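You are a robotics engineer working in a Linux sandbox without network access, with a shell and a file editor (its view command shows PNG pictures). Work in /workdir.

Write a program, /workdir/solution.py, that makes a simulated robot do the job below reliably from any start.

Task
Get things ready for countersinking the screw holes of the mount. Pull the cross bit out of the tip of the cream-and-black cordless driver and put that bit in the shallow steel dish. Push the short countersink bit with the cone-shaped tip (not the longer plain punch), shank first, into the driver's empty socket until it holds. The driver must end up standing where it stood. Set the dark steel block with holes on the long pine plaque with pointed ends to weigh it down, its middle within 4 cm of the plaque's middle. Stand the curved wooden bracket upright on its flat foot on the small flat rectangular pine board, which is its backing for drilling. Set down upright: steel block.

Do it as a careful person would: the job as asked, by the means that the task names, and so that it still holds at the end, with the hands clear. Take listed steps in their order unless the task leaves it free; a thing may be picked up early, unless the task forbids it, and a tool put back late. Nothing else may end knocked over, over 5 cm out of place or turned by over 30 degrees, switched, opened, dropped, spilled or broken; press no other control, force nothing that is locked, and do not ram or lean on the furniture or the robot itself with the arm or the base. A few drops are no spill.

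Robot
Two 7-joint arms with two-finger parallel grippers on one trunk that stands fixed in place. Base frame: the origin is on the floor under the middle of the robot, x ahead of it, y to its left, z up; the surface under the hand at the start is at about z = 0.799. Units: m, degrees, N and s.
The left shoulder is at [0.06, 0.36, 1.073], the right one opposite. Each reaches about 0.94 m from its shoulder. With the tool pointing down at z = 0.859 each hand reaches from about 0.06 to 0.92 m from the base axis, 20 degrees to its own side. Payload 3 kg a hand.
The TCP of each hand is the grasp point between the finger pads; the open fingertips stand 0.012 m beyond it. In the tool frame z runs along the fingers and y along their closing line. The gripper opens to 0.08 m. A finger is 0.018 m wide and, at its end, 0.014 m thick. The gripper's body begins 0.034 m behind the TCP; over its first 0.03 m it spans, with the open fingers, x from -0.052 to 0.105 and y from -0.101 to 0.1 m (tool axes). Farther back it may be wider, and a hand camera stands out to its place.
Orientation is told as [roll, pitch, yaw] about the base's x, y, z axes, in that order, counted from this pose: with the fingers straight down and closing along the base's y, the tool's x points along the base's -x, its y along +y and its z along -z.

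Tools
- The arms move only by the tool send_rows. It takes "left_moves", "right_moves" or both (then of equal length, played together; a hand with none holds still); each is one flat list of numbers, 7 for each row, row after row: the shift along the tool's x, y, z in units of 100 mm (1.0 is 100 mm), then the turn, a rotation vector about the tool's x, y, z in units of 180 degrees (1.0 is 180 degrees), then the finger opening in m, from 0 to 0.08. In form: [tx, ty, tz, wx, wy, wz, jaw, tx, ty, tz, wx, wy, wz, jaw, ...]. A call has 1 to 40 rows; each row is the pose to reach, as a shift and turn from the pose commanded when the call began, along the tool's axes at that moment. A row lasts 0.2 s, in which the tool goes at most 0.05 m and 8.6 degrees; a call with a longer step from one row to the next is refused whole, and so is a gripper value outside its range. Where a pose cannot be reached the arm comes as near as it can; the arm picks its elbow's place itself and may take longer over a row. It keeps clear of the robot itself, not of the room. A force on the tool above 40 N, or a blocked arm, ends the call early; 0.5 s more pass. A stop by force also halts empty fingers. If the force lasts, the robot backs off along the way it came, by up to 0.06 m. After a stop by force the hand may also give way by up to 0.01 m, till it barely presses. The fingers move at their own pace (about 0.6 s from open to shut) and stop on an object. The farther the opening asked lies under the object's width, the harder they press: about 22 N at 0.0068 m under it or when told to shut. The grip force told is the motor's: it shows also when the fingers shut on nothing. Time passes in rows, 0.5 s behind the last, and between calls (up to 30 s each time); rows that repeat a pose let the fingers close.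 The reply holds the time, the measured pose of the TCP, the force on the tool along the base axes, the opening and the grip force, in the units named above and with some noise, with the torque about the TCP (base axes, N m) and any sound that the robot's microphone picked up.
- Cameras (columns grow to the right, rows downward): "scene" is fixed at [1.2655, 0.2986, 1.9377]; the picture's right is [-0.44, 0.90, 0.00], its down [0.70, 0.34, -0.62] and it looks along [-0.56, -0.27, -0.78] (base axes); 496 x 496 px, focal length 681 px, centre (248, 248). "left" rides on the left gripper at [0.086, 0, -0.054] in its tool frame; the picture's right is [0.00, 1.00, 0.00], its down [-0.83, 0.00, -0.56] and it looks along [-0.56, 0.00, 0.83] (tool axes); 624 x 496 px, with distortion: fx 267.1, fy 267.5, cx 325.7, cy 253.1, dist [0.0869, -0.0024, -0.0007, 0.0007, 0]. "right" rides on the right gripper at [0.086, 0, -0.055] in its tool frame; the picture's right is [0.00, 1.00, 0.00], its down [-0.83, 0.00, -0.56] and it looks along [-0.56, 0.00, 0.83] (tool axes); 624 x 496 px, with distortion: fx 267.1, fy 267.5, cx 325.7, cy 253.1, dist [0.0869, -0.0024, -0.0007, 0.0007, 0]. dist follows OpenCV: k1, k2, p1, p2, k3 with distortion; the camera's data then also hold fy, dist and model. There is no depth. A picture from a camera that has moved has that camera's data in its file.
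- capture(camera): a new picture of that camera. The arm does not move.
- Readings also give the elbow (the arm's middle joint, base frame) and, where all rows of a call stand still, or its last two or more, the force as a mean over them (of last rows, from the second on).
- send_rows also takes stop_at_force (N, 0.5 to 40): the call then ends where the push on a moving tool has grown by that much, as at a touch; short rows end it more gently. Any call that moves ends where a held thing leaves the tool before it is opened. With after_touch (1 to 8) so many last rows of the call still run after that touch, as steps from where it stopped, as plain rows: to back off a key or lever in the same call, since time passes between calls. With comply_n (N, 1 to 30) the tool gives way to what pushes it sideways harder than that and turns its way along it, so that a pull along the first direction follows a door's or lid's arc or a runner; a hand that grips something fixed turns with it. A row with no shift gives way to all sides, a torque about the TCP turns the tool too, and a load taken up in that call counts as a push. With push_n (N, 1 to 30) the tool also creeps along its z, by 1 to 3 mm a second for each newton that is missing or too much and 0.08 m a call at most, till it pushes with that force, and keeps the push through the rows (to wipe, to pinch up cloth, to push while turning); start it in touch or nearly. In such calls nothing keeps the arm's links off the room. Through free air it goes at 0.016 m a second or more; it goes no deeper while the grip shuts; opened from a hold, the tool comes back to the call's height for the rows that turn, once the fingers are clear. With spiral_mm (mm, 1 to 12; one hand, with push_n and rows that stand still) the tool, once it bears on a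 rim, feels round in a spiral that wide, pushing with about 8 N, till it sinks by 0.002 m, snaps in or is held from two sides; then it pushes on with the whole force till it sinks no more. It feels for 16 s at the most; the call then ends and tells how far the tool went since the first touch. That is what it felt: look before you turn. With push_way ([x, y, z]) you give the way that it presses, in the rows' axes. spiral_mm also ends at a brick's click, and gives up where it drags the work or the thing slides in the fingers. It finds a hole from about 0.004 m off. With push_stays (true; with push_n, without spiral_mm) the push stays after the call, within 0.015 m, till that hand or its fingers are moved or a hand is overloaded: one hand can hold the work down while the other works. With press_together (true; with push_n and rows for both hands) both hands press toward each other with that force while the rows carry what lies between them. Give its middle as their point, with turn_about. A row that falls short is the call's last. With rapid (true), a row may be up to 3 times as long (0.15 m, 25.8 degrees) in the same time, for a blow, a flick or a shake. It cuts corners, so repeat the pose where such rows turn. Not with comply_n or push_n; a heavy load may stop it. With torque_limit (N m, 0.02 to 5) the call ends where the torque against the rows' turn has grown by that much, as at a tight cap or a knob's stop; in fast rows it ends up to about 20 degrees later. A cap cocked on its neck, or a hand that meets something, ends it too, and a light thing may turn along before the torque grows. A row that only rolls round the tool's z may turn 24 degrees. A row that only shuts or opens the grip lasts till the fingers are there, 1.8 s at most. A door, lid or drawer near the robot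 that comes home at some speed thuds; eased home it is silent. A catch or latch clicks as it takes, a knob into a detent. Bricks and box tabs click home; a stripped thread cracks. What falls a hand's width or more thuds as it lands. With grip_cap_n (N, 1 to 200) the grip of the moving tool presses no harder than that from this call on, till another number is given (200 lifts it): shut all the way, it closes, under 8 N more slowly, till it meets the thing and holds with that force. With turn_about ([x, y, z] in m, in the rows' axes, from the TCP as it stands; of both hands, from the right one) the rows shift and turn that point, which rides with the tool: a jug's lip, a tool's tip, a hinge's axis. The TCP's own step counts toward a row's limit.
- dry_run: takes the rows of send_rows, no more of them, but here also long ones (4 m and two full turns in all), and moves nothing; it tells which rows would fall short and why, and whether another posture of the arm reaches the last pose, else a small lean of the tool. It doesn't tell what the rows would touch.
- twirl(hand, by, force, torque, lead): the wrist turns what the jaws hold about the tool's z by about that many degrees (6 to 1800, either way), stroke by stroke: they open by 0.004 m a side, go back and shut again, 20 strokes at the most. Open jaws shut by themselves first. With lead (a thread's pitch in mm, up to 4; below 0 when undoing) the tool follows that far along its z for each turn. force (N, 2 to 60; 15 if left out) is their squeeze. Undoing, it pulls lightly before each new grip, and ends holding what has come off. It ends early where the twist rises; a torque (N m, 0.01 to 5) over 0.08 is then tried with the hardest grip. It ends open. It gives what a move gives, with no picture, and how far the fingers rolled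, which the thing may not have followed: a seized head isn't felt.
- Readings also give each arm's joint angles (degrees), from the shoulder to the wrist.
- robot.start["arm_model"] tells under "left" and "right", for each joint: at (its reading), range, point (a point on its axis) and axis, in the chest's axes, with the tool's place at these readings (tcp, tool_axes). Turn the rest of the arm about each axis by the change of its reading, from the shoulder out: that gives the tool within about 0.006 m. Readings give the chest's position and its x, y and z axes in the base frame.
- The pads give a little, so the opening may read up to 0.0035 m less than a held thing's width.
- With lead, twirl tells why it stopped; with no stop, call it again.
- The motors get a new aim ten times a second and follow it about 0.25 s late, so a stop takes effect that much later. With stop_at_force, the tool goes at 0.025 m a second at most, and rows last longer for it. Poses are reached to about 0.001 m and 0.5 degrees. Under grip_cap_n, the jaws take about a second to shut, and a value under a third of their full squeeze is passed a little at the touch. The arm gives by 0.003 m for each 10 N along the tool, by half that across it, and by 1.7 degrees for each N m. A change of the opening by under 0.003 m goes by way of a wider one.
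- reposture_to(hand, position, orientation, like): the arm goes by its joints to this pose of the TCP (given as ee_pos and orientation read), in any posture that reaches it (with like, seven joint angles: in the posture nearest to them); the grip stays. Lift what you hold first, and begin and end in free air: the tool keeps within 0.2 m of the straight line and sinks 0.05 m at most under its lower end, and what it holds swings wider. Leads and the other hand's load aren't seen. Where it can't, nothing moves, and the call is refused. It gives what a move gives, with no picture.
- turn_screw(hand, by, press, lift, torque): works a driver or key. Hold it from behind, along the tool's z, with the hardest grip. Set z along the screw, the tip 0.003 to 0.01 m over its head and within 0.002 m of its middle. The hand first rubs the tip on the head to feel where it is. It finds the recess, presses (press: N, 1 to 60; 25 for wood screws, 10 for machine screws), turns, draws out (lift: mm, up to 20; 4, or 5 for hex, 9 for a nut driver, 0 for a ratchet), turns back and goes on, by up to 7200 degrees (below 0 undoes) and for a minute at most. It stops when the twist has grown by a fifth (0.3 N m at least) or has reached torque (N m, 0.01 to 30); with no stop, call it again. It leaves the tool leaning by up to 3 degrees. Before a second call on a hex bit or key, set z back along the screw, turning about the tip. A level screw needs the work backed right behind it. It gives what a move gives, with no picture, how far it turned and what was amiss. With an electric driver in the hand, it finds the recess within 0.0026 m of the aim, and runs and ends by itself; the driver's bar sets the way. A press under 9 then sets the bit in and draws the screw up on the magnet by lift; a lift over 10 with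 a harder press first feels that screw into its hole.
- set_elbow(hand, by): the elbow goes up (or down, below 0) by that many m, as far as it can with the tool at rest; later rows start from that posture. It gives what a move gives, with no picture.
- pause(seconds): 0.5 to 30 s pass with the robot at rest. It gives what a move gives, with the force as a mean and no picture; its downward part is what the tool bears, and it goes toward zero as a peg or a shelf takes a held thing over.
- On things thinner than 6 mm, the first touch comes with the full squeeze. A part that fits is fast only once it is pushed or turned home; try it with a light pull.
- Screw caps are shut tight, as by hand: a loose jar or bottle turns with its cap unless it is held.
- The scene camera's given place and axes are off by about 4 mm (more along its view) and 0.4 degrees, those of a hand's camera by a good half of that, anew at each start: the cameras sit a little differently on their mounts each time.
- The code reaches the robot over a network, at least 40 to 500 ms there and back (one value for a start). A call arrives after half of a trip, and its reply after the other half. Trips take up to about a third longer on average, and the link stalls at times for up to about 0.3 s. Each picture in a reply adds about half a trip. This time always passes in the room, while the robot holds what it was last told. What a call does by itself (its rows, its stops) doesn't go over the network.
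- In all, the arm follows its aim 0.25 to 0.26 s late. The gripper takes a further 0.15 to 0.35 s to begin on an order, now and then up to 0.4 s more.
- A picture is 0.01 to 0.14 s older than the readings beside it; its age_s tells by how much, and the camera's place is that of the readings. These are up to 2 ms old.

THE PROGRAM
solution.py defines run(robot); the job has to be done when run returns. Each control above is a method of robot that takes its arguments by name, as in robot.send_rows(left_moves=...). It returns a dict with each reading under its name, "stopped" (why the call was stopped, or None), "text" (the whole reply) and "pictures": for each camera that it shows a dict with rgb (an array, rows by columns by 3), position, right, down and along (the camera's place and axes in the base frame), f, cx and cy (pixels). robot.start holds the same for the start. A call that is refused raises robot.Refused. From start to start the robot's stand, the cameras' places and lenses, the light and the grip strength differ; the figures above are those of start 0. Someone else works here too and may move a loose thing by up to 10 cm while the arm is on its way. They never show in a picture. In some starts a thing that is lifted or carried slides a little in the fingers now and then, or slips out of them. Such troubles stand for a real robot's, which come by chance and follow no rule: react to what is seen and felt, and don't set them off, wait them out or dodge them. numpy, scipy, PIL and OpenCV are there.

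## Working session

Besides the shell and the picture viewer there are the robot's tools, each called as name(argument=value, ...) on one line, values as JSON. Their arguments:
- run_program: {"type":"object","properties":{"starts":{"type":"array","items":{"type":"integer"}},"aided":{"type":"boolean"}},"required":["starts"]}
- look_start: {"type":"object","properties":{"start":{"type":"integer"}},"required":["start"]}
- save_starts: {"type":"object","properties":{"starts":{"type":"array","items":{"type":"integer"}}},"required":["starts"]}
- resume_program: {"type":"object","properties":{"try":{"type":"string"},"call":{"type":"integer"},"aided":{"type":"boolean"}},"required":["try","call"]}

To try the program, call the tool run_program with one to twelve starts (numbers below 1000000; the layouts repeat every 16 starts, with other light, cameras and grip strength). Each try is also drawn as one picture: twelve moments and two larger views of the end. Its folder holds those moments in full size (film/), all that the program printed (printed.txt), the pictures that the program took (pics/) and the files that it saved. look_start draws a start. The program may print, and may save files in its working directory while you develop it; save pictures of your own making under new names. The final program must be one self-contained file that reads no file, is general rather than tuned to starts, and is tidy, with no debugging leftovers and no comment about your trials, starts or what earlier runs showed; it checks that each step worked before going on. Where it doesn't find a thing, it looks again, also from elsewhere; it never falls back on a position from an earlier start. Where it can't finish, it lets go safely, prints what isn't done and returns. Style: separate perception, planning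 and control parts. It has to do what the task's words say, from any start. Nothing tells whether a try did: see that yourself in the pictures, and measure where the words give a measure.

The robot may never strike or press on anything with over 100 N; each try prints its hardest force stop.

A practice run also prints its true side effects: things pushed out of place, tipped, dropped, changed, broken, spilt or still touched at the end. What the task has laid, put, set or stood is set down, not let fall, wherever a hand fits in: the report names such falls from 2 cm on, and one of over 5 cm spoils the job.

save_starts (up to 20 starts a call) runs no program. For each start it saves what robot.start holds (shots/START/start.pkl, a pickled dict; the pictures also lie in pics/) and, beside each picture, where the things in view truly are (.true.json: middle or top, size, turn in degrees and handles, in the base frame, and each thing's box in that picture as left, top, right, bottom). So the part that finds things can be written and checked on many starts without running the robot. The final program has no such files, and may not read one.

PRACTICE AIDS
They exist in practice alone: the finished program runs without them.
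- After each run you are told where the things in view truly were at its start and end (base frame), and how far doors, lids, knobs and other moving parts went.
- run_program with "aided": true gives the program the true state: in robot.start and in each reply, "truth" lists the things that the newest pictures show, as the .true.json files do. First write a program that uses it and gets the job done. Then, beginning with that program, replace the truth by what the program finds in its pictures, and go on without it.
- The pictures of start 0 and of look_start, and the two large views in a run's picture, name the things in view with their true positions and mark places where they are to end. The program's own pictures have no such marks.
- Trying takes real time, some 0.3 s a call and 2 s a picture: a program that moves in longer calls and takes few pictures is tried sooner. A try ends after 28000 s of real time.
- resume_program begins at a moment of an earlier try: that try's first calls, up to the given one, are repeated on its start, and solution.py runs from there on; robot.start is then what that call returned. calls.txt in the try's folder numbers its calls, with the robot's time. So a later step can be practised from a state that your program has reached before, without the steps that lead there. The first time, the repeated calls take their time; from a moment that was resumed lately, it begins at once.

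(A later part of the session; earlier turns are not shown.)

View /workdir/view/sc0.png

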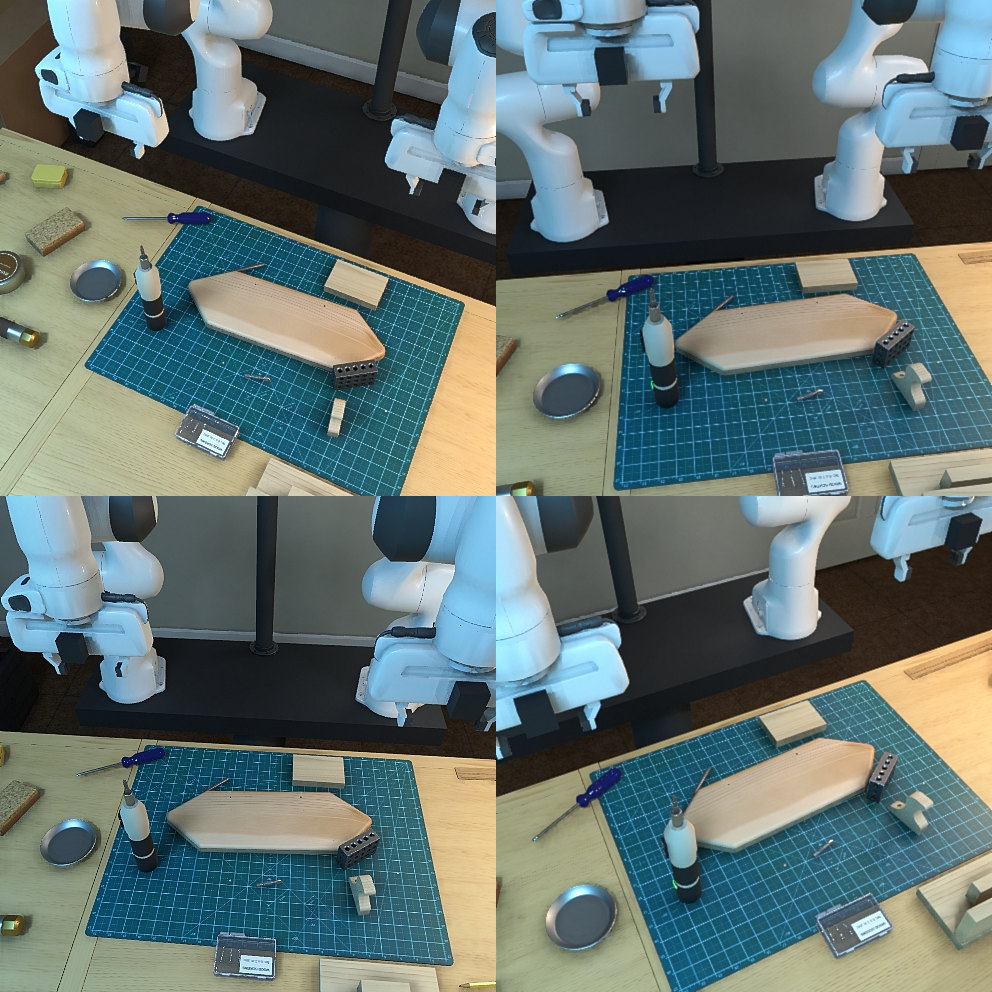

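View /workdir/view/sc2.png

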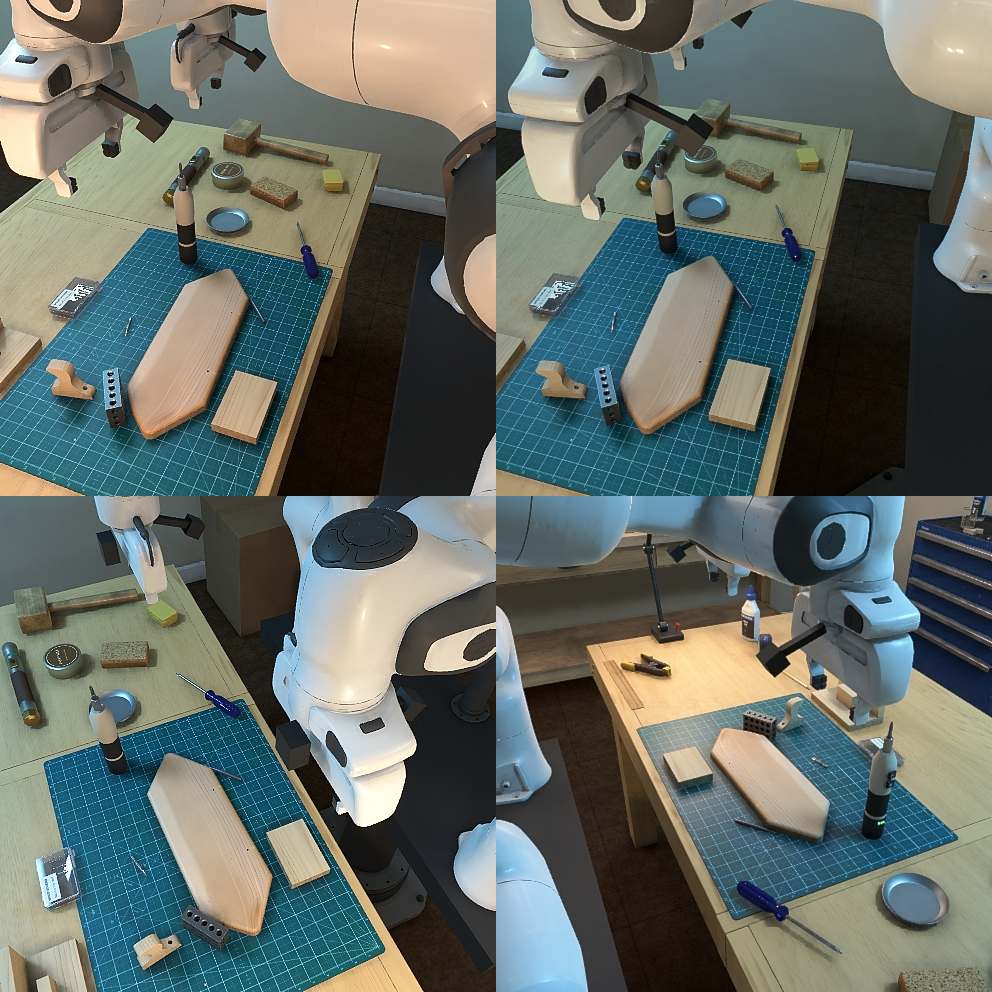

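```bash
cd /workdir; cat > devlib.py <<'E'
import numpy as np, cv2, pickle
from scipy.spatial.transform import Rotation as Rot
R0=np.diag([-1.,1,-1])
UP=np.array([0,0,1.])
def unit(v): v=np.asarray(v,float); return v/np.linalg.norm(v)
def rot(axis,deg): return Rot.from_rotvec(unit(axis)*np.radians(deg)).as_matrix()
def from_rpy(o): return Rot.from_euler('xyz',o,degrees=True).as_matrix()@R0
def to_rpy(R): return Rot.from_matrix(R@R0.T).as_euler('xyz',degrees=True)
def tool(yaw,tilt=0):
    """tilt>0: fingers point away from the camera side (camera low); <0 camera on top"""
    return rot(UP,yaw)@rot([0,1,0],-tilt)@R0
class Rig:
    def __init__(s,robot):
        s.robot=robot; s.last=robot.start; s.jaw={h:min(0.08,robot.start[h+'_opening']) for h in('left','right')}
        s.shots=[]
    def pose(s,h): return np.array(s.last[h+'_ee_pos']),from_rpy(s.last[h+'_orientation'])
    def call(s,name,**k):
        r=getattr(s.robot,name)(**k)
        if 'left_ee_pos' in r: s.last=r
        return r
    def rows(s,h,p,R,jaw,step=0.04,turn=8):
        p0,Ra=s.pose(h)
        d=Ra.T@(np.asarray(p)-p0); w=Rot.from_matrix(Ra.T@R).as_rotvec()
        n=int(max(1,np.ceil(np.linalg.norm(d)/step),np.ceil(np.degrees(np.linalg.norm(w))/turn)))
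        return [[*(d*10*i/n),*(w/np.pi*i/n),jaw] for i in range(1,n+1)]
    def move(s,h,p=None,R=None,jaw=None,step=0.04,turn=8,hold=0,**k):
        p0,Ra=s.pose(h)
        p=p0 if p is None else p; R=Ra if R is None else R
        if jaw is not None: s.jaw[h]=jaw
        rows=s.rows(h,p,R,s.jaw[h],step,turn); rows+= [rows[-1]]*hold
        r=s.call('send_rows',**{h+'_moves':[float(x) for row in rows for x in row]},**k)
        p1,R1=s.pose(h)
        print(h,'t',r['time_s'],'at',p1,'err',np.round((p1-p)*1000,1),round(np.degrees(Rot.from_matrix(R1.T@R).magnitude()),2),'F',r[h+'_force'],'open',r[h+'_opening'],r[h+'_grasp_force'],'q',r[h+'_joint angles'],'stop',r['stopped'],list(r.get('pictures',{})))
        return r
    def shift(s,h,d,jaw=None,step=0.04,hold=0,**k):
        if jaw is not None: s.jaw[h]=jaw
        _,Ra=s.pose(h); d=Ra.T@np.asarray(d,float)
        n=int(max(1,np.ceil(np.linalg.norm(d)/step)))
        rows=[[*(d*10*i/n),0,0,0,s.jaw[h]] for i in range(1,n+1)]; rows+=[rows[-1]]*hold
        r=s.call('send_rows',**{h+'_moves':[float(x) for row in rows for x in row]},**k)
        o='left' if h=='right' else 'right'
        print(h,'t',r['time_s'],'at',r[h+'_ee_pos'],r[h+'_orientation'],'F',r[h+'_force'],'M',r[h+'_moment'],'open',r[h+'_opening'],r[h+'_grasp_force'],'otherF',r[o+'_force'],'stop',r['stopped'],extra(r))
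        return r
    def snap(s,cam):
        r=s.call('capture',camera=cam)
        s.shots.append(r)
        return r
def extra(r):
    return [l for l in r['text'].split('\n') if not l.startswith(('left_','right_','time_s','chest'))]
def truth(r,name):
    for t in r['truth']:
        if t['name']==name and 'centre' in t: return t
E
cat > solution.py <<'E'
import sys; sys.path.insert(0,'/workdir')
from devlib import *
def run(robot):
    g=Rig(robot)
    print([k for k in robot.start])
    print(robot.start['truth'])
    D=np.array([0.7,-0.17,1.012])
    # right looks at driver from side
    r=g.move('right',[0.60,-0.17,1.15],tool(0,32)); print(r['text'])
    g.move('right',[0.66,-0.17,1.06],tool(0,32)); r=g.snap('right'); print(r['text'], list(r))
    g.move('right',[0.70,-0.17,1.03],tool(0,32)); r=g.snap('right')
    g.move('right',[0.70,-0.17,1.09],tool(0,32))
    g.move('right',[0.70,-0.17,1.09],tool(0,-45)); r=g.snap('right')
    g.move('right',[0.62,-0.25,1.12],tool(0,0))
    g.move('right',[0.70,-0.24,1.0],tool(90,32)); r=g.snap('right')
    g.move('right',[0.67,-0.33,1.1],tool(0,-34)); r=g.snap('right')
    g.move('right',[0.67,-0.33,0.9],tool(0,-34)); r=g.snap('right')
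    g.move('right',[0.6,-0.36,1.2],tool(0,0))
    g.move('left',[0.6,0.1,1.1],tool(0,-34)); r=g.snap('left')
    g.move('left',[0.722,0.058,0.93],tool(0,-30)); r=g.snap('left')
    g.move('left',[0.722,0.058,0.93],tool(-79,-30))
    g.move('left',[0.722,0.058,0.85],tool(-79,-30)); r=g.snap('left')
    g.move('left',[0.722,0.058,0.95],tool(-79,0))
    g.move('left',[0.70,0.217,0.95],tool(0,-30)); r=g.snap('left')
    g.move('left',[0.72,0.217,0.92],tool(-79,10)); r=g.snap('left')
    g.move('left',[0.6,0.2,1.2],tool(0,0))
    g.snap('scene')
E
```

```text
(no output)
```

run_program(starts=[0], aided=true)

```text
start 0: the program ran to its end; ended at 43 s after 30 calls; force stops 0; side effects: none; picture: runs/002_start0/film.png
truly, at the start (base frame, m): driver socket middle [0.7, -0.17, 1.0], turned to 0.0 degrees (shut 0.0, open 360.0); steel dish top [0.67, -0.33, 0.801], turned -90.0 degrees; countersink bit middle [0.722, 0.058, 0.805], turned 101.0 degrees; steel setup block middle [0.652, 0.218, 0.827], turned -55.0 degrees; pine plaque middle [0.588, 0.049, 0.811], turned -90.0 degrees; wooden bracket middle [0.733, 0.217, 0.838], turned 11.0 degrees; pine blank middle [0.45, 0.15, 0.812], turned -90.0 degrees; cross bit middle [0.7, -0.17, 1.021], turned -90.0 degrees; driver forward button middle [0.7, -0.193, 0.954], slid to -0.0 (shut 0.0, open 0.003); driver reverse button middle [0.7, -0.193, 0.934], slid to -0.0 (shut 0.0, open 0.003); cordless driver middle [0.7, -0.17, 0.894], turned -90.0 degrees; steel dish middle [0.67, -0.33, 0.807], turned -90.0 degrees; blue screwdriver middle [0.464, -0.282, 0.815], turned 26.0 degrees
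truly, at the end (base frame, m): driver socket middle [0.7, -0.17, 1.0], turned to 0.0 degrees (shut 0.0, open 360.0); steel dish top [0.67, -0.33, 0.801], turned -90.0 degrees; countersink bit middle [0.722, 0.058, 0.805], turned 101.0 degrees; steel setup block middle [0.652, 0.218, 0.827], turned -55.0 degrees; pine plaque middle [0.588, 0.049, 0.811], turned -90.0 degrees; wooden bracket middle [0.733, 0.217, 0.838], turned 11.0 degrees; pine blank middle [0.45, 0.15, 0.812], turned -90.0 degrees; cross bit middle [0.7, -0.17, 1.021], turned -90.0 degrees; driver forward button middle [0.7, -0.193, 0.954], slid to -0.0 (shut 0.0, open 0.003); driver reverse button middle [0.7, -0.193, 0.934], slid to -0.0 (shut 0.0, open 0.003); cordless driver middle [0.7, -0.17, 0.894], turned -90.0 degrees; steel dish middle [0.67, -0.33, 0.807], turned -90.0 degrees; sanding block middle [0.6, -0.48, 0.814], turned -20.0 degrees; wood chip middle [0.682, 0.293, 0.803], turned -90.0 degrees; paste wax tin lid middle [0.74, -0.51, 0.83], turned -90.0 degrees; cutting mat middle [0.616, 0.057, 0.8], turned -90.0 degrees
truly, parts that move: driver socket turns from 0 (shut) to 360 (open) degrees: 0 at the start, 0 to 0 on the way, 0 at the end; driver forward button slides from 0 (shut) to 3 (open) mm: -0 at the start, -0 to -0 on the way, -0 at the end; driver reverse button slides from 0 (shut) to 3 (open) mm: -0 at the start, -0 to -0 on the way, -0 at the end; screw case catch turns from 0 (shut) to 80 (open) degrees: -0 at the start, -0 to -0 on the way, -0 at the end; screw case lid turns from 0 (shut) to 115 (open) degrees: -0 at the start, -0 to -0 on the way, -0 at the end
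r [-0.6  0.4 -0.2] 0.59 F [0.3, 0.2, 0.7] open 0.0799 0.0 q [6.4, 12.9, 9.8, 118.8, -29.4, 20.0, 40.3] stop None []
right t 5.5 at [ 0.6994 -0.1716  1.0897] err [-0.6 -1.6 -0.3] 0.22 F [-0.6, -0.4, -0.1] open 0.0799 0.0 q [5.4, 7.8, 11.6, 116.7, -23.7, 26.4, 35.1] stop None []
right t 8.3 at [ 0.6986 -0.1691  1.0886] err [-1.4  0.9 -1.4] 17.9 F [0.8, -0.4, 0.6] open 0.0799 0.0 q [10.0, 55.6, 13.5, 28.2, -2.6, 122.7, 19.4] stop None []
right t 11.2 at [ 0.6209 -0.249   1.1209] err [0.9 1.  0.9] 0.32 F [0.8, 0.2, -0.1] open 0.0799 0.1 q [-2.1, 2.6, 13.5, 107.9, -0.5, 69.9, 11.5] stop None []
right t 15.3 at [ 0.7006 -0.2413  0.9979] err [ 0.6 -1.3 -2.1] 0.34 F [0.6, -0.4, 0.5] open 0.0799 0.1 q [-14.1, 22.6, 19.8, 103.6, 29.9, 56.0, -103.2] stop None []
right t 19.1 at [ 0.6683 -0.3298  1.1016] err [-1.7  0.2  1.6] 0.14 F [0.6, -1.0, -0.8] open 0.0799 0.2 q [2.3, 38.8, -0.1, 55.3, 1.6, 119.8, 2.8] stop None []
right t 21.3 at [ 0.6708 -0.3284  0.8996] err [ 0.8  1.6 -0.4] 0.14 F [0.4, 0.7, 0.1] open 0.0799 0.1 q [2.4, 44.6, 0.0, 75.3, 1.5, 94.2, 2.1] stop None []
right t 24.0 at [ 0.6018 -0.3622  1.199 ] err [ 1.8 -2.2 -1. ] 0.25 F [-0.7, 0.6, 0.2] open 0.0799 0.0 q [1.2, -3.8, -1.3, 104.2, -0.3, 79.5, 0.0] stop None []
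left t 26.1 at [0.5995 0.0991 1.1003] err [-0.5 -0.9  0.3] 0.2 F [0.1, -0.3, 0.3] open 0.0798 0.0 q [13.9, 32.4, 10.7, 67.3, 8.4, 111.9, 25.6] stop None []
left t 28.1 at [0.6826 0.0713 0.9822] err [-39.4  13.3  52.2] 1.2 F [0.1, 0.0, -1.1] open 0.0798 0.1 q [18.3, 66.3, 10.0, 25.1, 3.8, 117.6, 25.6] stop None []
left t 29.3 at [0.6825 0.0716 0.983 ] err [-39.5  13.6  53. ] 78.46 F [-0.2, 0.1, -0.2] open 0.0798 0.0 q [18.3, 65.9, 10.0, 25.6, 3.6, 117.5, 25.1] stop None []
left t 30.2 at [0.6819 0.0722 0.9807] err [-40.1  14.2 130.7] 77.46 F [-0.1, -0.4, 0.1] open 0.0798 0.0 q [18.5, 66.1, 9.9, 25.6, 3.2, 117.6, 24.1] stop None []
left t 33.3 at [0.7217 0.0569 0.9494] err [-0.3 -1.1 -0.6] 0.32 F [-0.5, 0.2, 0.1] open 0.0798 0.1 q [9.9, 40.6, 20.0, 79.4, -14.8, 62.3, -46.8] stop None []
left t 36.3 at [0.7001 0.2182 0.9492] err [ 0.1  1.2 -0.8] 0.28 F [0.3, -0.6, 0.4] open 0.0798 0.1 q [7.4, 48.7, 5.6, 60.6, 1.8, 100.4, 12.2] stop None []
left t 39.6 at [0.7201 0.2159 0.9206] err [ 0.1 -1.1  0.6] 0.22 F [-0.1, 0.9, 0.1] open 0.0798 0.0 q [-8.7, 31.6, 21.8, 100.9, -2.6, 45.6, -67.5] stop None []
left t 42.7 at [0.6032 0.2018 1.2015] err [3.2 1.8 1.5] 0.3 F [-0.3, -0.2, 0.8] open 0.0798 0.1 q [-0.3, 0.7, 16.6, 98.4, 0.1, 81.1, 16.4] stop None []
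```

```bash
cd /workdir; ls runs/002_start0 runs/002_start0/pics; head -c 6000 runs/002_start0/printed.txt | grep -v "^\[{" | cut -c1-250 | head -70; cat > tools/mont.py <<'E'
import sys
from PIL import Image
out=sys.argv[1]; cols=int(sys.argv[2]); files=sys.argv[3:]
ims=[]
for f in files:
    if ':' in f:
        f,c=f.split(':'); c=[float(x) for x in c.split(',')]
        im=Image.open(f).convert('RGB').crop([int(x) for x in c[:4]]); z=c[4] if len(c)>4 else 1
        im=im.resize((int(im.width*z),int(im.height*z)),Image.LANCZOS)
    else: im=Image.open(f).convert('RGB')
    ims.append(im)
w=max(i.width for i in ims);h=max(i.height for i in ims)
M=Image.new('RGB',(w*cols,h*((len(ims)+cols-1)//cols)))
for k,i in enumerate(ims): M.paste(i,((k%cols)*w,(k//cols)*h))
M.save(out)
E
```

```text
runs/002_start0:
calls.txt
film
film.png
pics
printed.txt
solution.py

runs/002_start0/pics:
000_left.json
000_left.png
000_right.json
000_right.png
000_scene.json
000_scene.png
003_right.json
003_right.png
005_right.json
005_right.png
009_right.json
009_right.png
013_right.json
013_right.png
016_right.json
016_right.png
018_right.json
018_right.png
022_left.json
022_left.png
024_left.json
024_left.png
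027_left.json
027_left.png
031_left.json
031_left.png
034_left.json
034_left.png
036_scene.json
036_scene.png
['stopped', 'text', 'time_s', 'left_ee_pos', 'left_orientation', 'left_force', 'left_moment', 'left_opening', 'left_grasp_force', 'left_joint angles', 'left_elbow', 'right_ee_pos', 'right_orientation', 'right_force', 'right_moment', 'right_opening', 
right t 1.6 at [ 0.5999 -0.1697  1.1511] err [-0.1  0.3  1.1] 0.32 F [-0.7, -0.6, 0.5] open 0.0799 0.1 q [9.3, -11.8, 11.0, 130.3, -16.6, 31.9, 32.6] stop None []
time_s: 1.6
left_ee_pos: [0.5165, 0.2689, 1.1931]
left_orientation: [0.0, 0.0, 0.0]
left_force: [0.1, 0.6, -0.7]
left_moment: [0.01, 0.03, 0.0]
left_opening: 0.0798
left_grasp_force: 0.2
left_joint angles: [6.6, -17.3, 4.0, 119.3, 1.2, 78.0, 10.2]
left_elbow: [0.0455, 0.3569, 1.4007]
right_ee_pos: [0.5999, -0.1697, 1.1511]
right_orientation: [0.0, -32.3, -0.1]
right_force: [-0.7, -0.6, 0.5]
right_moment: [0.0, -0.02, 0.0]
right_opening: 0.0799
right_grasp_force: 0.1
right_joint angles: [9.3, -11.8, 11.0, 130.3, -16.6, 31.9, 32.6]
right_elbow: [0.0694, -0.3405, 1.3998]
right joints allow a turn about the tool's z of: [90.0, -250.0]
chest position: [-0.0002, -0.0001, 1.073]
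chest axes: [[1.0, -0.0001, 0.0001], [0.0001, 1.0, 0.0], [-0.0001, 0.0, 1.0]]
right t 2.8 at [ 0.661  -0.1697  1.0599] err [ 1.   0.3 -0.1] 0.28 F [-0.5, -0.2, 1.1] open 0.0799 0.1 q [6.6, 4.5, 10.8, 125.2, -27.6, 22.0, 40.3] stop None []
taken ['stopped', 'text', 'taken', 'truth', 'pictures']
right t 4.2 at [ 0.6994 -0.1696  1.0298] err [-0.6  0.4 -0.2] 0.59 F [0.3, 0.2, 0.7] open 0.0799 0.0 q [6.4, 12.9, 9.8, 118.8, -29.4, 20.0, 40.3] stop None []
right t 5.5 at [ 0.6994 -0.1716  1.0897] err [-0.6 -1.6 -0.3] 0.22 F [-0.6, -0.4, -0.1] open 0.0799 0.0 q [5.4, 7.8, 11.6, 116.7, -23.7, 26.4, 35.1] stop None []
right t 8.3 at [ 0.6986 -0.1691  1.0886] err [-1.4  0.9 -1.4] 17.9 F [0.8, -0.4, 0.6] open 0.0799 0.0 q [10.0, 55.6, 13.5, 28.2, -2.6, 122.7, 19.4] stop None []
right t 11.2 at [ 0.6209 -0.249   1.1209] err [0.9 1.  0.9] 0.32 F [0.8, 0.2, -0.1] open 0.0799 0.1 q [-2.1, 2.6, 13.5, 107.9, -0.5, 69.9, 11.5] stop None []
right t 15.3 at [ 0.7006 -0.2413  0.9979] err [ 0.6 -1.3 -2.1] 0.34 F [0.6, -0.4, 0.5] open 0.0799 0.1 q [-14.1, 22.6, 19.8, 103.6, 29.9, 56.0, -103.2] stop None []
right t 19.1 at [ 0.6683 -0.3298  1.1016] err [-1.7  0.2  1.6] 0.14 F [0.6, -1.0, -0.8] open 0.0799 0.2 q [2.3, 38.8, -0.1, 55.3, 1.6, 119.8, 2.8] stop None []
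right t 21.3 at [ 0.6708 -0.3284  0.8996] err [ 0.8  1.6 -0.4] 0.14 F [0.4, 0.7, 0.1] open 0.0799 0.1 q [2.4, 44.6, 0.0, 75.3, 1.5, 94.2, 2.1] stop None []
right t 24.0 at [ 0.6018 -0.3622  1.199 ] err [ 1.8 -2.2 -1. ] 0.25 F [-0.7, 0.6, 0.2] open 0.0799 0.0 q [1.2, -3.8, -1.3, 104.2, -0.3, 79.5, 0.0] stop None []
left t 26.1 at [0.5995 0.0991 1.1003] err [-0.5 -0.9  0.3] 0.2 F [0.1, -0.3, 0.3] open 0.0798 0.0 q [13.9, 32.4, 10.7, 67.3, 8.4, 111.9, 25.6] stop None []
left t 28.1 at [0.6826 0.0713 0.9822] err [-39.4  13.3  52.2] 1.2 F [0.1, 0.0, -1.1] open 0.0798 0.1 q [18.3, 66.3, 10.0, 25.1, 3.8, 117.6, 25.6] stop None []
left t 29.3 at [0.6825 0.0716 0.983 ] err [-39.5  13.6  53. ] 78.46 F [-0.2, 0.1, -0.2] open 0.0798 0.0 q [18.3, 65.9, 10.0, 25.6, 3.6, 117.5, 25.1] stop None []
left t 30.2 at [0.6819 0.0722 0.9807] err [-40.1  14.2 130.7] 77.46 F [-0.1, -0.4, 0.1] open 0.0798 0.0 q [18.5, 66.1, 9.9, 25.6, 3.2, 117.6, 24.1] stop None []
left t 33.3 at [0.7217 0.0569 0.9494] err [-0.3 -1.1 -0.6] 0.32 F [-0.5, 0.2, 0.1] open 0.0798 0.1 q [9.9, 40.6, 20.0, 79.4, -14.8, 62.3, -46.8] stop None []
left t 36.3 at [0.7001 0.2182 0.9492] err [ 0.1  1.2 -0.8] 0.28 F [0.3, -0.6, 0.4] open 0.0798 0.1 q [7.4, 48.7, 5.6, 60.6, 1.8, 100.4, 12.2] stop None []
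left t 39.6 at [0.7201 0.2159 0.9206] err [ 0.1 -1.1  0.6] 0.22 F [-0.1, 0.9, 0.1] open 0.0798 0.0 q [-8.7, 31.6, 21.8, 100.9, -2.6, 45.6, -67.5] stop None []
left t 42.7 at [0.6032 0.2018 1.2015] err [3.2 1.8 1.5] 0.3 F [-0.3, -0.2, 0.8] open 0.0798 0.1 q [-0.3, 0.7, 16.6, 98.4, 0.1, 81.1, 16.4] stop None []
```

```bash
cd /workdir; P=runs/002_start0/pics; python3 tools/mont.py view/a.png 2 $P/003_right.png $P/005_right.png $P/009_right.png $P/013_right.png; python3 tools/mont.py view/b.png 2 $P/018_right.png $P/024_left.png $P/031_left.png $P/034_left.png; cat runs/002_start0/calls.txt | head
```

```text
1 1.6 s send_rows
2 2.8 s send_rows
3 3.0 s capture
4 4.2 s send_rows
5 4.4 s capture
6 5.5 s send_rows
7 8.3 s send_rows
8 8.5 s capture
9 11.2 s send_rows
10 15.3 s send_rows
```

View /workdir/view/a.png

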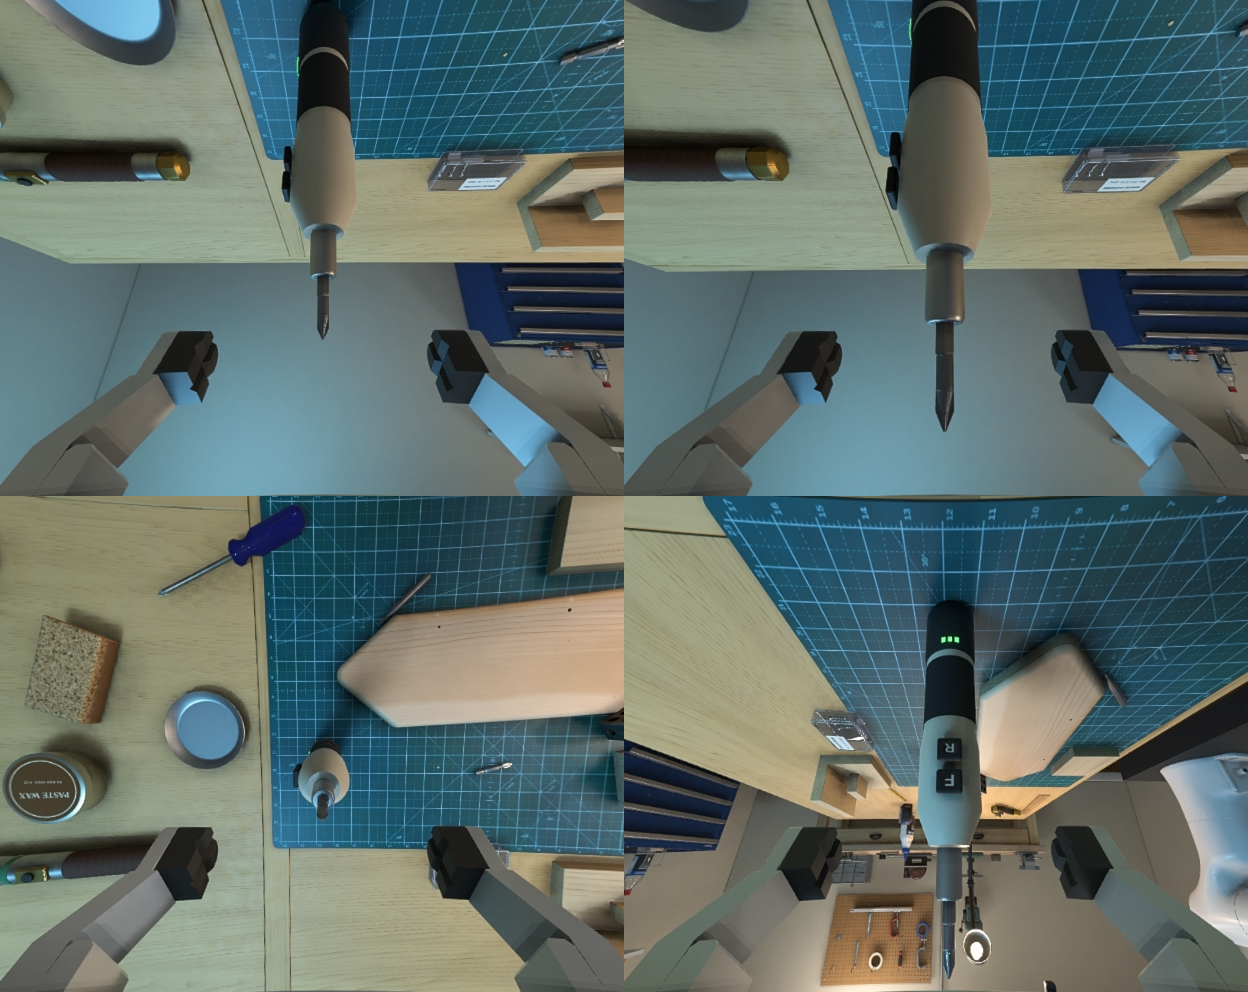

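View /workdir/view/b.png

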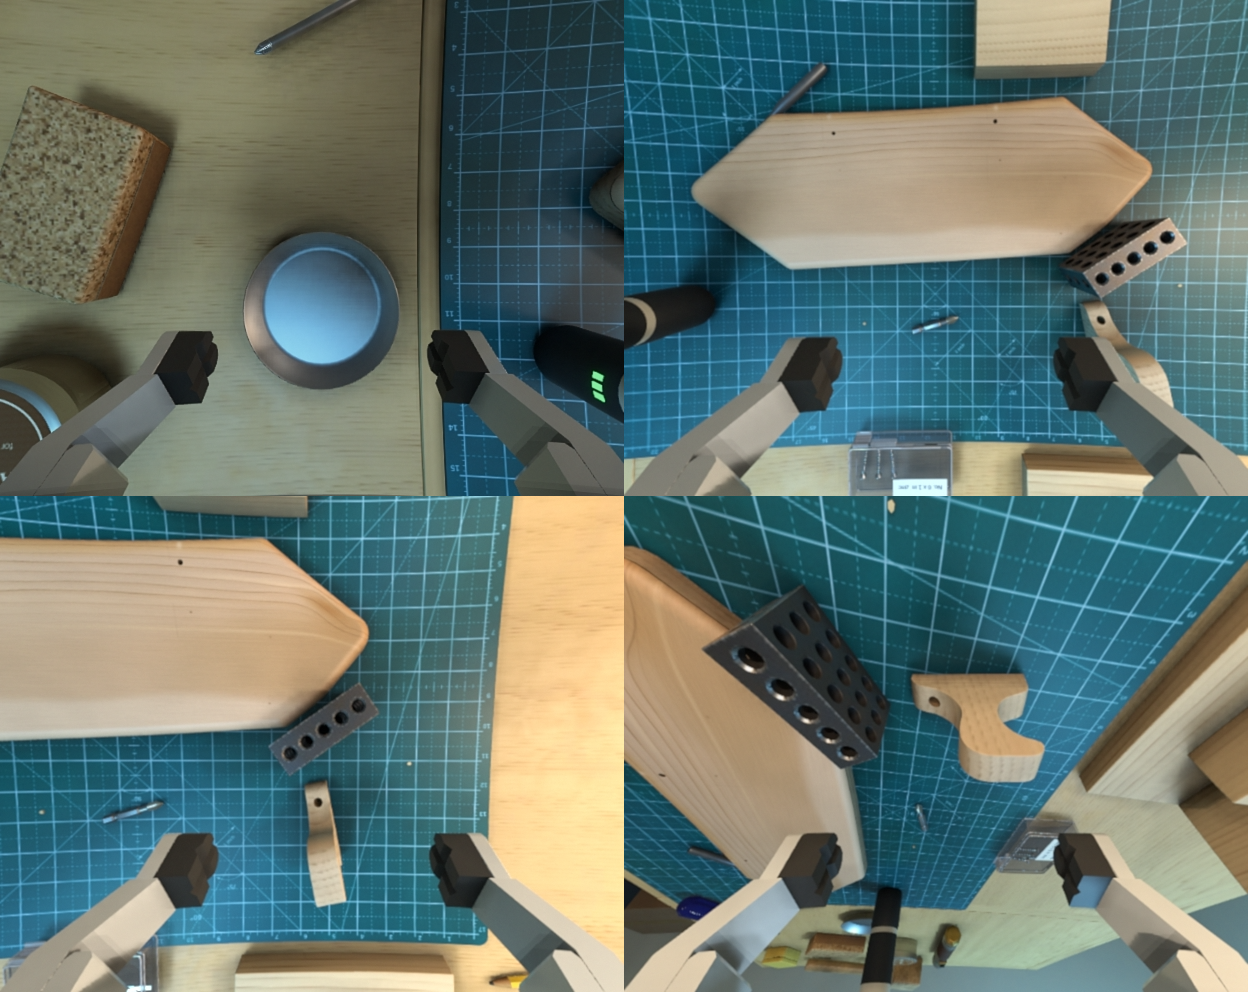

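```bash
cd /workdir; P=runs/002_start0/pics; python3 tools/mont.py view/a.png 3 $P/005_right.png:270,230,370,440,3 $P/024_left.png:270,280,350,360,5 $P/031_left.png:90,270,180,360,4.5
```

```text
(no output)
```

View /workdir/view/a.png

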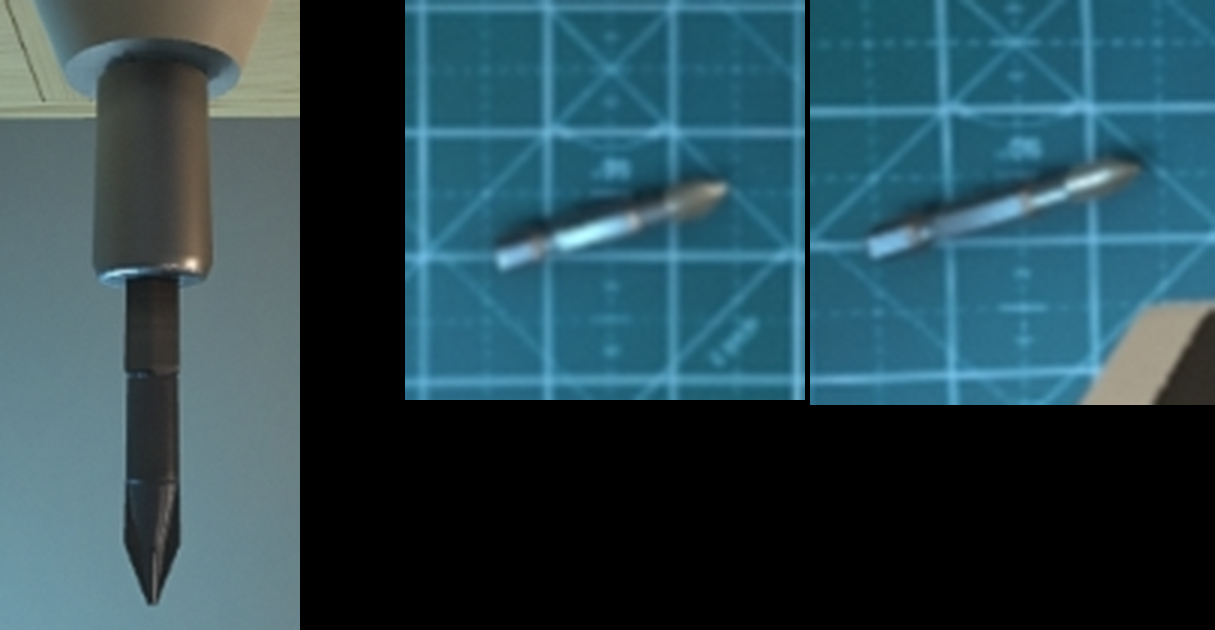

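```bash
cd /workdir; cat >> devlib.py <<'E'

class Kin:
    def __init__(s,start,h):
        m=start['arm_model'][h]
        s.at=np.array(m['at']); s.rng=np.array(m['range']); s.pt=np.array(m['point']); s.ax=np.array([unit(a) for a in m['axis']])
        s.tcp=np.array(m['tcp']); s.R=np.array(m['tool_axes']).T
        s.org=np.array(start['chest position'])
    def fk(s,q):
        R=np.eye(3); t=np.zeros(3); P=[];A=[]
        for i in range(7):
            P.append(R@s.pt[i]+t+s.org); A.append(R@s.ax[i])
            Ri=cv2.Rodrigues(s.ax[i]*np.radians(q[i]-s.at[i]))[0]
            t=t+R@(s.pt[i]-Ri@s.pt[i]); R=R@Ri
        return R@s.tcp+t+s.org,R@s.R,np.array(P),np.array(A)
    def ik(s,p,R,q0,it=150):
        q=np.array(q0,float); mid=s.rng.mean(1); half=np.ptp(s.rng,axis=1)/2
        for k in range(it):
            p1,R1,P,A=s.fk(q)
            e=np.r_[p-p1,0.3*cv2.Rodrigues(R@R1.T)[0].ravel()]
            J=np.vstack([np.cross(A,p1-P).T,0.3*A.T])
            Ji=J.T@np.linalg.inv(J@J.T+1e-3*np.eye(6))
            u=(q-mid)/half
            dq=Ji@e+(np.eye(7)-np.linalg.pinv(J)@J)@(-0.3*u**5)
            dq=np.degrees(dq); dq*=min(1,12/np.abs(dq).max())
            q=np.clip(q+dq,s.rng[:,0]+1,s.rng[:,1]-1)
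        return q,np.linalg.norm(e)
E
cat > tools/iktest.py <<'E'
import sys; sys.path.insert(0,'/workdir')
from devlib import *
np.set_printoptions(precision=3,suppress=True,linewidth=200)
st=pickle.load(open('shots/0/start.pkl','rb'))
K={h:Kin(st,h) for h in('left','right')}
def side(az,down): return tool(az+180,-(90-down))   # camera on top, fingers along azimuth az
def t(h,p,R,name):
    q,e=K[h].ik(np.array(p),R,K[h].at); _,_,P,_=K[h].fk(q)
    print(name,h,'e %.4f'%e,q.round(0),'elbow',P[3],'wrist',P[4])
for az in(-120,-90,-60,-45,-30):
    t('left',[.7,-.17,.92],side(az,0),f'hold {az}')
    t('left',[.7,-.17,.90],side(az,20),f'hold {az} d20')
for az in(120,90,60,45,30):
    t('right',[.7,-.17,.92],side(az,0),f'hold {az}')
    t('right',[.7,-.17,.90],side(az,20),f'hold {az} d20')
for yaw in (-30,0,30,60):
    t('right',[.7,-.17,1.04],tool(yaw,60),f'pull {yaw}')
for yaw in (-60,-45,-30,0):
    t('left',[.7,-.17,1.04],tool(yaw,60),f'ins {yaw}')
t('left',[.722,.058,.817],tool(101,-30),'pick')
t('right',[.722,.058,.817],tool(101,-30),'pick')
t('right',[.67,-.33,.817],tool(0,-30),'dish')
E
python3 tools/iktest.py
```

```text
hold -120 left e 0.0256 [18. 92. 39. 19. 49. 87. 74.] elbow [0.341 0.212 0.998] wrist [0.701 0.063 0.95 ]
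hold -120 d20 left e 0.0176 [23. 84. 17. 24. 53. 83. 74.] elbow [0.349 0.213 1.03 ] wrist [0.7   0.041 0.995]
hold -90 left e 0.0000 [11. 64. 30. 70. 87. 54. 44.] elbow [0.362 0.261 1.149] wrist [0.639 0.037 0.983]
hold -90 d20 left e 0.0000 [21. 58. 18. 71. 79. 45. 59.] elbow [0.34  0.226 1.175] wrist [0.625 0.009 1.014]
hold -60 left e 0.0000 [ -1.  68.  54.  79. 127.  27.  -4.] elbow [0.373 0.3   1.145] wrist [0.602 0.013 1.008]
hold -60 d20 left e 0.0000 [ 17.  57.  33.  73. 121.  12.  24.] elbow [0.337 0.228 1.184] wrist [ 0.586 -0.043  1.046]
hold -45 left e 0.0000 [ -4.  72.  59.  82. 156.  33. -37.] elbow [0.378 0.314 1.128] wrist [0.591 0.014 0.99 ]
hold -45 d20 left e 0.0000 [ 62.  56. -29.  75. 158.  21.  43.] elbow [0.237 0.111 1.188] wrist [ 0.535 -0.091  1.031]
hold -30 left e 0.0224 [-10.  88.  73.  86. 163.  47. -67.] elbow [0.386 0.339 1.06 ] wrist [0.561 0.004 0.954]
hold -30 d20 left e 0.0000 [ 83.  80. -63.  68. 163.   9.  83.] elbow [0.174 0.054 1.089] wrist [ 0.491 -0.15   0.98 ]
hold 120 right e 0.0000 [ -5.  66.   5.  59.  67. 114.  51.] elbow [ 0.382 -0.379  1.126] wrist [ 0.744 -0.384  0.975]
hold 120 d20 right e 0.0000 [  2.  57.  -2.  68.  58. 101.  46.] elbow [ 0.369 -0.352  1.178] wrist [ 0.732 -0.352  1.028]
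hold 90 right e 0.0000 [-18.  47.  20.  97.  78.  81.  39.] elbow [ 0.339 -0.421  1.231] wrist [ 0.644 -0.377  0.988]
hold 90 d20 right e 0.0000 [ -7.  40.  11. 100.  72.  69.  44.] elbow [ 0.325 -0.378  1.263] wrist [ 0.638 -0.343  1.03 ]
hold 60 right e 0.0000 [-43.  50.  53. 115. 100.  46.  16.] elbow [ 0.305 -0.501  1.237] wrist [ 0.575 -0.337  1.004]
hold 60 d20 right e 0.0000 [-31.  39.  43. 114.  98.  33.  30.] elbow [ 0.3   -0.436  1.281] wrist [ 0.578 -0.294  1.043]
hold 45 right e 0.0000 [-49.  55.  61. 118. 123.  39.  -7.] elbow [ 0.3   -0.526  1.22 ] wrist [ 0.562 -0.324  1.007]
hold 45 d20 right e 0.0000 [-23.  34.  37. 116. 128.  31.  14.] elbow [ 0.293 -0.405  1.298] wrist [ 0.568 -0.272  1.051]
hold 30 right e 0.0000 [-51.  58.  63. 121. 148.  44. -30.] elbow [ 0.3   -0.536  1.208] wrist [ 0.543 -0.312  0.996]
hold 30 d20 right e 0.0000 [ 23.  27.  -9. 119. 155.  38.  18.] elbow [ 0.262 -0.287  1.319] wrist [ 0.542 -0.229  1.049]
pull -30 right e 0.0000 [ 58.  17. -38. 116. -77.  36. 116.] elbow [ 0.185 -0.254  1.355] wrist [ 0.522 -0.159  1.177]
pull 0 right e 0.0000 [ -58.   61.   88.  124. -131.   57.   92.] elbow [ 0.275 -0.553  1.225] wrist [ 0.522 -0.258  1.146]
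pull 30 right e 0.0000 [-39.  29.  59. 131.   2. -24. -30.] elbow [ 0.252 -0.427  1.329] wrist [ 0.49  -0.241  1.077]
pull 60 right e 0.0000 [  -6.   14.   17.  116.   85.   38. -117.] elbow [ 0.214 -0.35   1.361] wrist [ 0.553 -0.269  1.178]
ins -60 left e 0.0000 [ 21.  42.  29.  84.  62.   5. -86.] elbow [0.292 0.229 1.261] wrist [ 0.533 -0.056  1.138]
ins -45 left e 0.0000 [ 28.  41.  13.  91. -11. -11.   0.] elbow [0.289 0.219 1.259] wrist [ 0.542 -0.012  1.067]
ins -30 left e 0.0000 [ 60.  43. -27.  91.  -8. -10.  28.] elbow [0.228 0.147 1.255] wrist [ 0.532 -0.025  1.076]
ins 0 left e 0.0000 [ 86.  61. -62.  84.   3.  17.  59.] elbow [0.154 0.072 1.195] wrist [ 0.498 -0.094  1.105]
pick left e 0.0000 [ 46.  52. -31.  90.  74.  48.  75.] elbow [0.293 0.18  1.214] wrist [0.623 0.124 1.008]
pick right e 0.0192 [ 43.  81. -14.  26. -12.  86. -61.] elbow [ 0.313 -0.155  1.046] wrist [0.616 0.093 1.018]
dish right e 0.0000 [ 3. 48. -0. 82.  1. 80.  2.] elbow [ 0.35  -0.347  1.223] wrist [ 0.697 -0.333  1.04 ]
```

```bash
cd /workdir; cat >> devlib.py <<'E'
def side(az,down=0): return tool(az+180,-(90-down))
def hdir(az): return np.array([np.cos(np.radians(az)),np.sin(np.radians(az)),0])
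def repost(g,h,p,R,like=None):
    k=dict(hand=h,position=[float(x) for x in p],orientation=[float(x) for x in to_rpy(R)])
    if like is not None: k['like']=[float(x) for x in like]
    r=g.call('reposture_to',**k)
    print('repost',h,r['time_s'],r[h+'_ee_pos'],r[h+'_joint angles'],r['stopped'],extra(r))
def tr(g,names,cam='scene'):
    r=g.snap(cam)
    for n in names: print('   ',truth(r,n))
E
cat > solution.py <<'E'
import sys; sys.path.insert(0,'/workdir')
from devlib import *
def run(robot):
    g=Rig(robot)
    D=np.array([0.7,-0.17,0])
    R=tool(30,50)
    G=D+UP*1.032
    g.move('right',G-R[:,2]*0.05+UP*0.05,R,jaw=0.03)
    H=side(-60,0); Hp=D+UP*0.925
    repost(g,'left',Hp-hdir(-60)*0.12+UP*0.1,H,[-1,68,54,79,127,27,-4])
    g.move('left',Hp-hdir(-60)*0.08+UP*0.06,H)
    g.move('right',G,R,hold=2); g.move('right',G,R,hold=1)
    g.snap('left'); g.snap('right')
    g.shift('right',[0,0,0],jaw=0.0,hold=4)
    g.snap('left'); tr(g,['cordless driver','cross bit','driver socket'])
    g.shift('right',[0,0,0.004],hold=4)
    tr(g,['cordless driver','cross bit','driver socket'])
    g.shift('right',[0,0,-0.004],hold=4)
    g.shift('right',[0,0,0],jaw=0.03,hold=4)
    tr(g,['cordless driver','cross bit','driver socket'])
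    g.move('left',Hp-hdir(-60)*0.06,H)
    g.move('left',Hp,H,hold=2);g.move('left',Hp,H,hold=1)
    g.snap('left')
    g.shift('left',[0,0,0],jaw=0.0,hold=4)
    g.snap('left')
    g.shift('right',[0,0,0],jaw=0.0,hold=4)
    tr(g,['cordless driver','cross bit','driver socket'])
    for i in range(8):
        g.shift('right',[0,0,0.004],hold=3)
    tr(g,['cordless driver','cross bit','driver socket'])
    g.snap('left'); g.snap('right')
E
```

```text
(no output)
```

run_program(starts=[0], aided=true)

```text
start 0: the program ran to its end; ended at 41 s after 34 calls; force stops 0; side effects: driver is still touched; cross bit is still touched; picture: runs/003_start0/film.png
truly, at the start (base frame, m): driver socket middle [0.7, -0.17, 1.0], turned to 0.0 degrees (shut 0.0, open 360.0); steel dish top [0.67, -0.33, 0.801], turned -90.0 degrees; countersink bit middle [0.722, 0.058, 0.805], turned 101.0 degrees; steel setup block middle [0.652, 0.218, 0.827], turned -55.0 degrees; pine plaque middle [0.588, 0.049, 0.811], turned -90.0 degrees; wooden bracket middle [0.733, 0.217, 0.838], turned 11.0 degrees; pine blank middle [0.45, 0.15, 0.812], turned -90.0 degrees; cross bit middle [0.7, -0.17, 1.021], turned -90.0 degrees; driver forward button middle [0.7, -0.193, 0.954], slid to -0.0 (shut 0.0, open 0.003); driver reverse button middle [0.7, -0.193, 0.934], slid to -0.0 (shut 0.0, open 0.003); cordless driver middle [0.7, -0.17, 0.894], turned -90.0 degrees; steel dish middle [0.67, -0.33, 0.807], turned -90.0 degrees; blue screwdriver middle [0.464, -0.282, 0.815], turned 26.0 degrees
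truly, at the end (base frame, m): driver socket middle [0.701, -0.171, 1.0], turned to -0.1 degrees (shut 0.0, open 360.0); steel dish top [0.67, -0.33, 0.801], turned -90.0 degrees; countersink bit middle [0.722, 0.058, 0.805], turned 101.0 degrees; steel setup block middle [0.652, 0.218, 0.827], turned -55.0 degrees; pine plaque middle [0.588, 0.049, 0.811], turned -90.0 degrees; wooden bracket middle [0.733, 0.217, 0.838], turned 11.0 degrees; pine blank middle [0.45, 0.15, 0.812], turned -90.0 degrees; cross bit middle [0.701, -0.171, 1.053], turned -90.0 degrees; driver reverse button middle [0.701, -0.194, 0.934], slid to -0.0 (shut 0.0, open 0.003); cordless driver middle [0.701, -0.171, 0.895], turned -90.0 degrees; driver forward button middle [0.701, -0.194, 0.954], slid to -0.0 (shut 0.0, open 0.003); steel dish middle [0.67, -0.33, 0.807], turned -90.0 degrees; cutting mat middle [0.616, 0.057, 0.8], turned -90.0 degrees; screw case lid middle [0.859, 0.026, 0.82], turned to -0.0 degrees (shut 0.0, open 115.0); clear screw case middle [0.858, 0.027, 0.809], turned -90.0 degrees; blue screwdriver middle [0.464, -0.282, 0.815], turned 26.0 degrees
truly, parts that move: driver socket turns from 0 (shut) to 360 (open) degrees: 0 at the start, -0.1 to 0 on the way, -0.1 at the end; driver forward button slides from 0 (shut) to 3 (open) mm: -0 at the start, -0 to -0 on the way, -0 at the end; driver reverse button slides from 0 (shut) to 3 (open) mm: -0 at the start, -0 to -0 on the way, -0 at the end; screw case catch turns from 0 (shut) to 80 (open) degrees: -0 at the start, -0 to -0 on the way, -0 at the end; screw case lid turns from 0 (shut) to 115 (open) degrees: -0 at the start, -0 to -0 on the way, -0 at the end
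90.0, 'tilt': 0, 'foot_top_z': [0.996, 1.046]}
    {'name': 'driver socket', 'centre': [0.701, -0.171, 1.0], 'moves': 'turns', 'axis': [0.0, 0.0, 1.0], 'pivot': [0.701, -0.171, 0.988], 'now': -0.0, 'shut_open': [0.0, 360.0]}
right t 30.1 at [0.7008, -0.1705, 1.0366] [-0.3, -49.9, 30.2] F [-0.4, 0.4, -1.0] M [0.03, 0.02, -0.02] open 0.0066 22.0 otherF [0.8, 0.1, 0.4] stop None ["right joints allow a turn about the tool's z of: [210.0, -110.0]", 'heard: pop']
right t 31.6 at [0.7007, -0.1706, 1.0401] [-0.3, -49.9, 30.2] F [0.8, -0.1, 0.6] M [-0.01, -0.01, 0.02] open 0.0066 22.0 otherF [0.0, 0.9, -0.4] stop None ["right joints allow a turn about the tool's z of: [210.0, -110.0]"]
right t 33.1 at [0.7007, -0.1708, 1.0441] [-0.3, -49.9, 30.2] F [0.2, -0.3, -0.1] M [0.0, -0.02, -0.02] open 0.0066 21.8 otherF [-0.3, 0.0, 0.4] stop None ["right joints allow a turn about the tool's z of: [210.0, -110.0]"]
right t 34.6 at [0.7005, -0.1708, 1.0483] [-0.3, -49.9, 30.2] F [-0.2, 0.8, 0.0] M [0.0, 0.02, 0.01] open 0.0066 21.9 otherF [0.8, 0.3, -0.6] stop None ["right joints allow a turn about the tool's z of: [210.0, -120.0]"]
right t 36.0 at [0.7006, -0.1708, 1.0523] [-0.3, -49.9, 30.2] F [0.5, 0.3, -0.4] M [0.0, -0.04, -0.01] open 0.0066 22.3 otherF [0.7, -0.3, -0.3] stop None ["right joints allow a turn about the tool's z of: [200.0, -120.0]"]
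right t 37.6 at [0.701, -0.171, 1.0563] [-0.3, -49.9, 30.2] F [-0.1, 0.1, -0.2] M [-0.03, -0.01, 0.02] open 0.0066 21.9 otherF [-0.7, 0.9, 0.0] stop None ["right joints allow a turn about the tool's z of: [200.0, -120.0]"]
right t 39.1 at [0.7006, -0.1709, 1.0603] [-0.3, -49.9, 30.2] F [0.3, -1.2, 0.0] M [0.02, -0.04, 0.0] open 0.0066 22.3 otherF [-1.1, 0.2, 0.8] stop None ["right joints allow a turn about the tool's z of: [200.0, -120.0]"]
right t 40.6 at [0.7007, -0.1707, 1.0648] [-0.3, -49.9, 30.2] F [-0.3, -0.9, -0.7] M [-0.02, 0.0, 0.01] open 0.0066 22.0 otherF [-0.2, 0.0, -0.8] stop None ["right joints allow a turn about the tool's z of: [200.0, -120.0]"]
    {'name': 'cordless driver', 'centre': [0.701, -0.171, 0.895], 'size': [0.041, 0.041, 0.185], 'yaw': -90.0, 'tilt': 0, 'foot_top_z': [0.802, 0.987]}
    {'name': 'cross bit', 'centre': [0.701, -0.171, 1.053], 'size': [0.006, 0.007, 0.05], 'yaw': -90.0, 'tilt': 0, 'foot_top_z': [1.028, 1.078]}
    {'name': 'driver socket', 'centre': [0.701, -0.171, 1.0], 'moves': 'turns', 'axis': [0.0, 0.0, 1.0], 'pivot': [0.701, -0.171, 0.988], 'now': -0.1, 'shut_open': [0.0, 360.0]}
```

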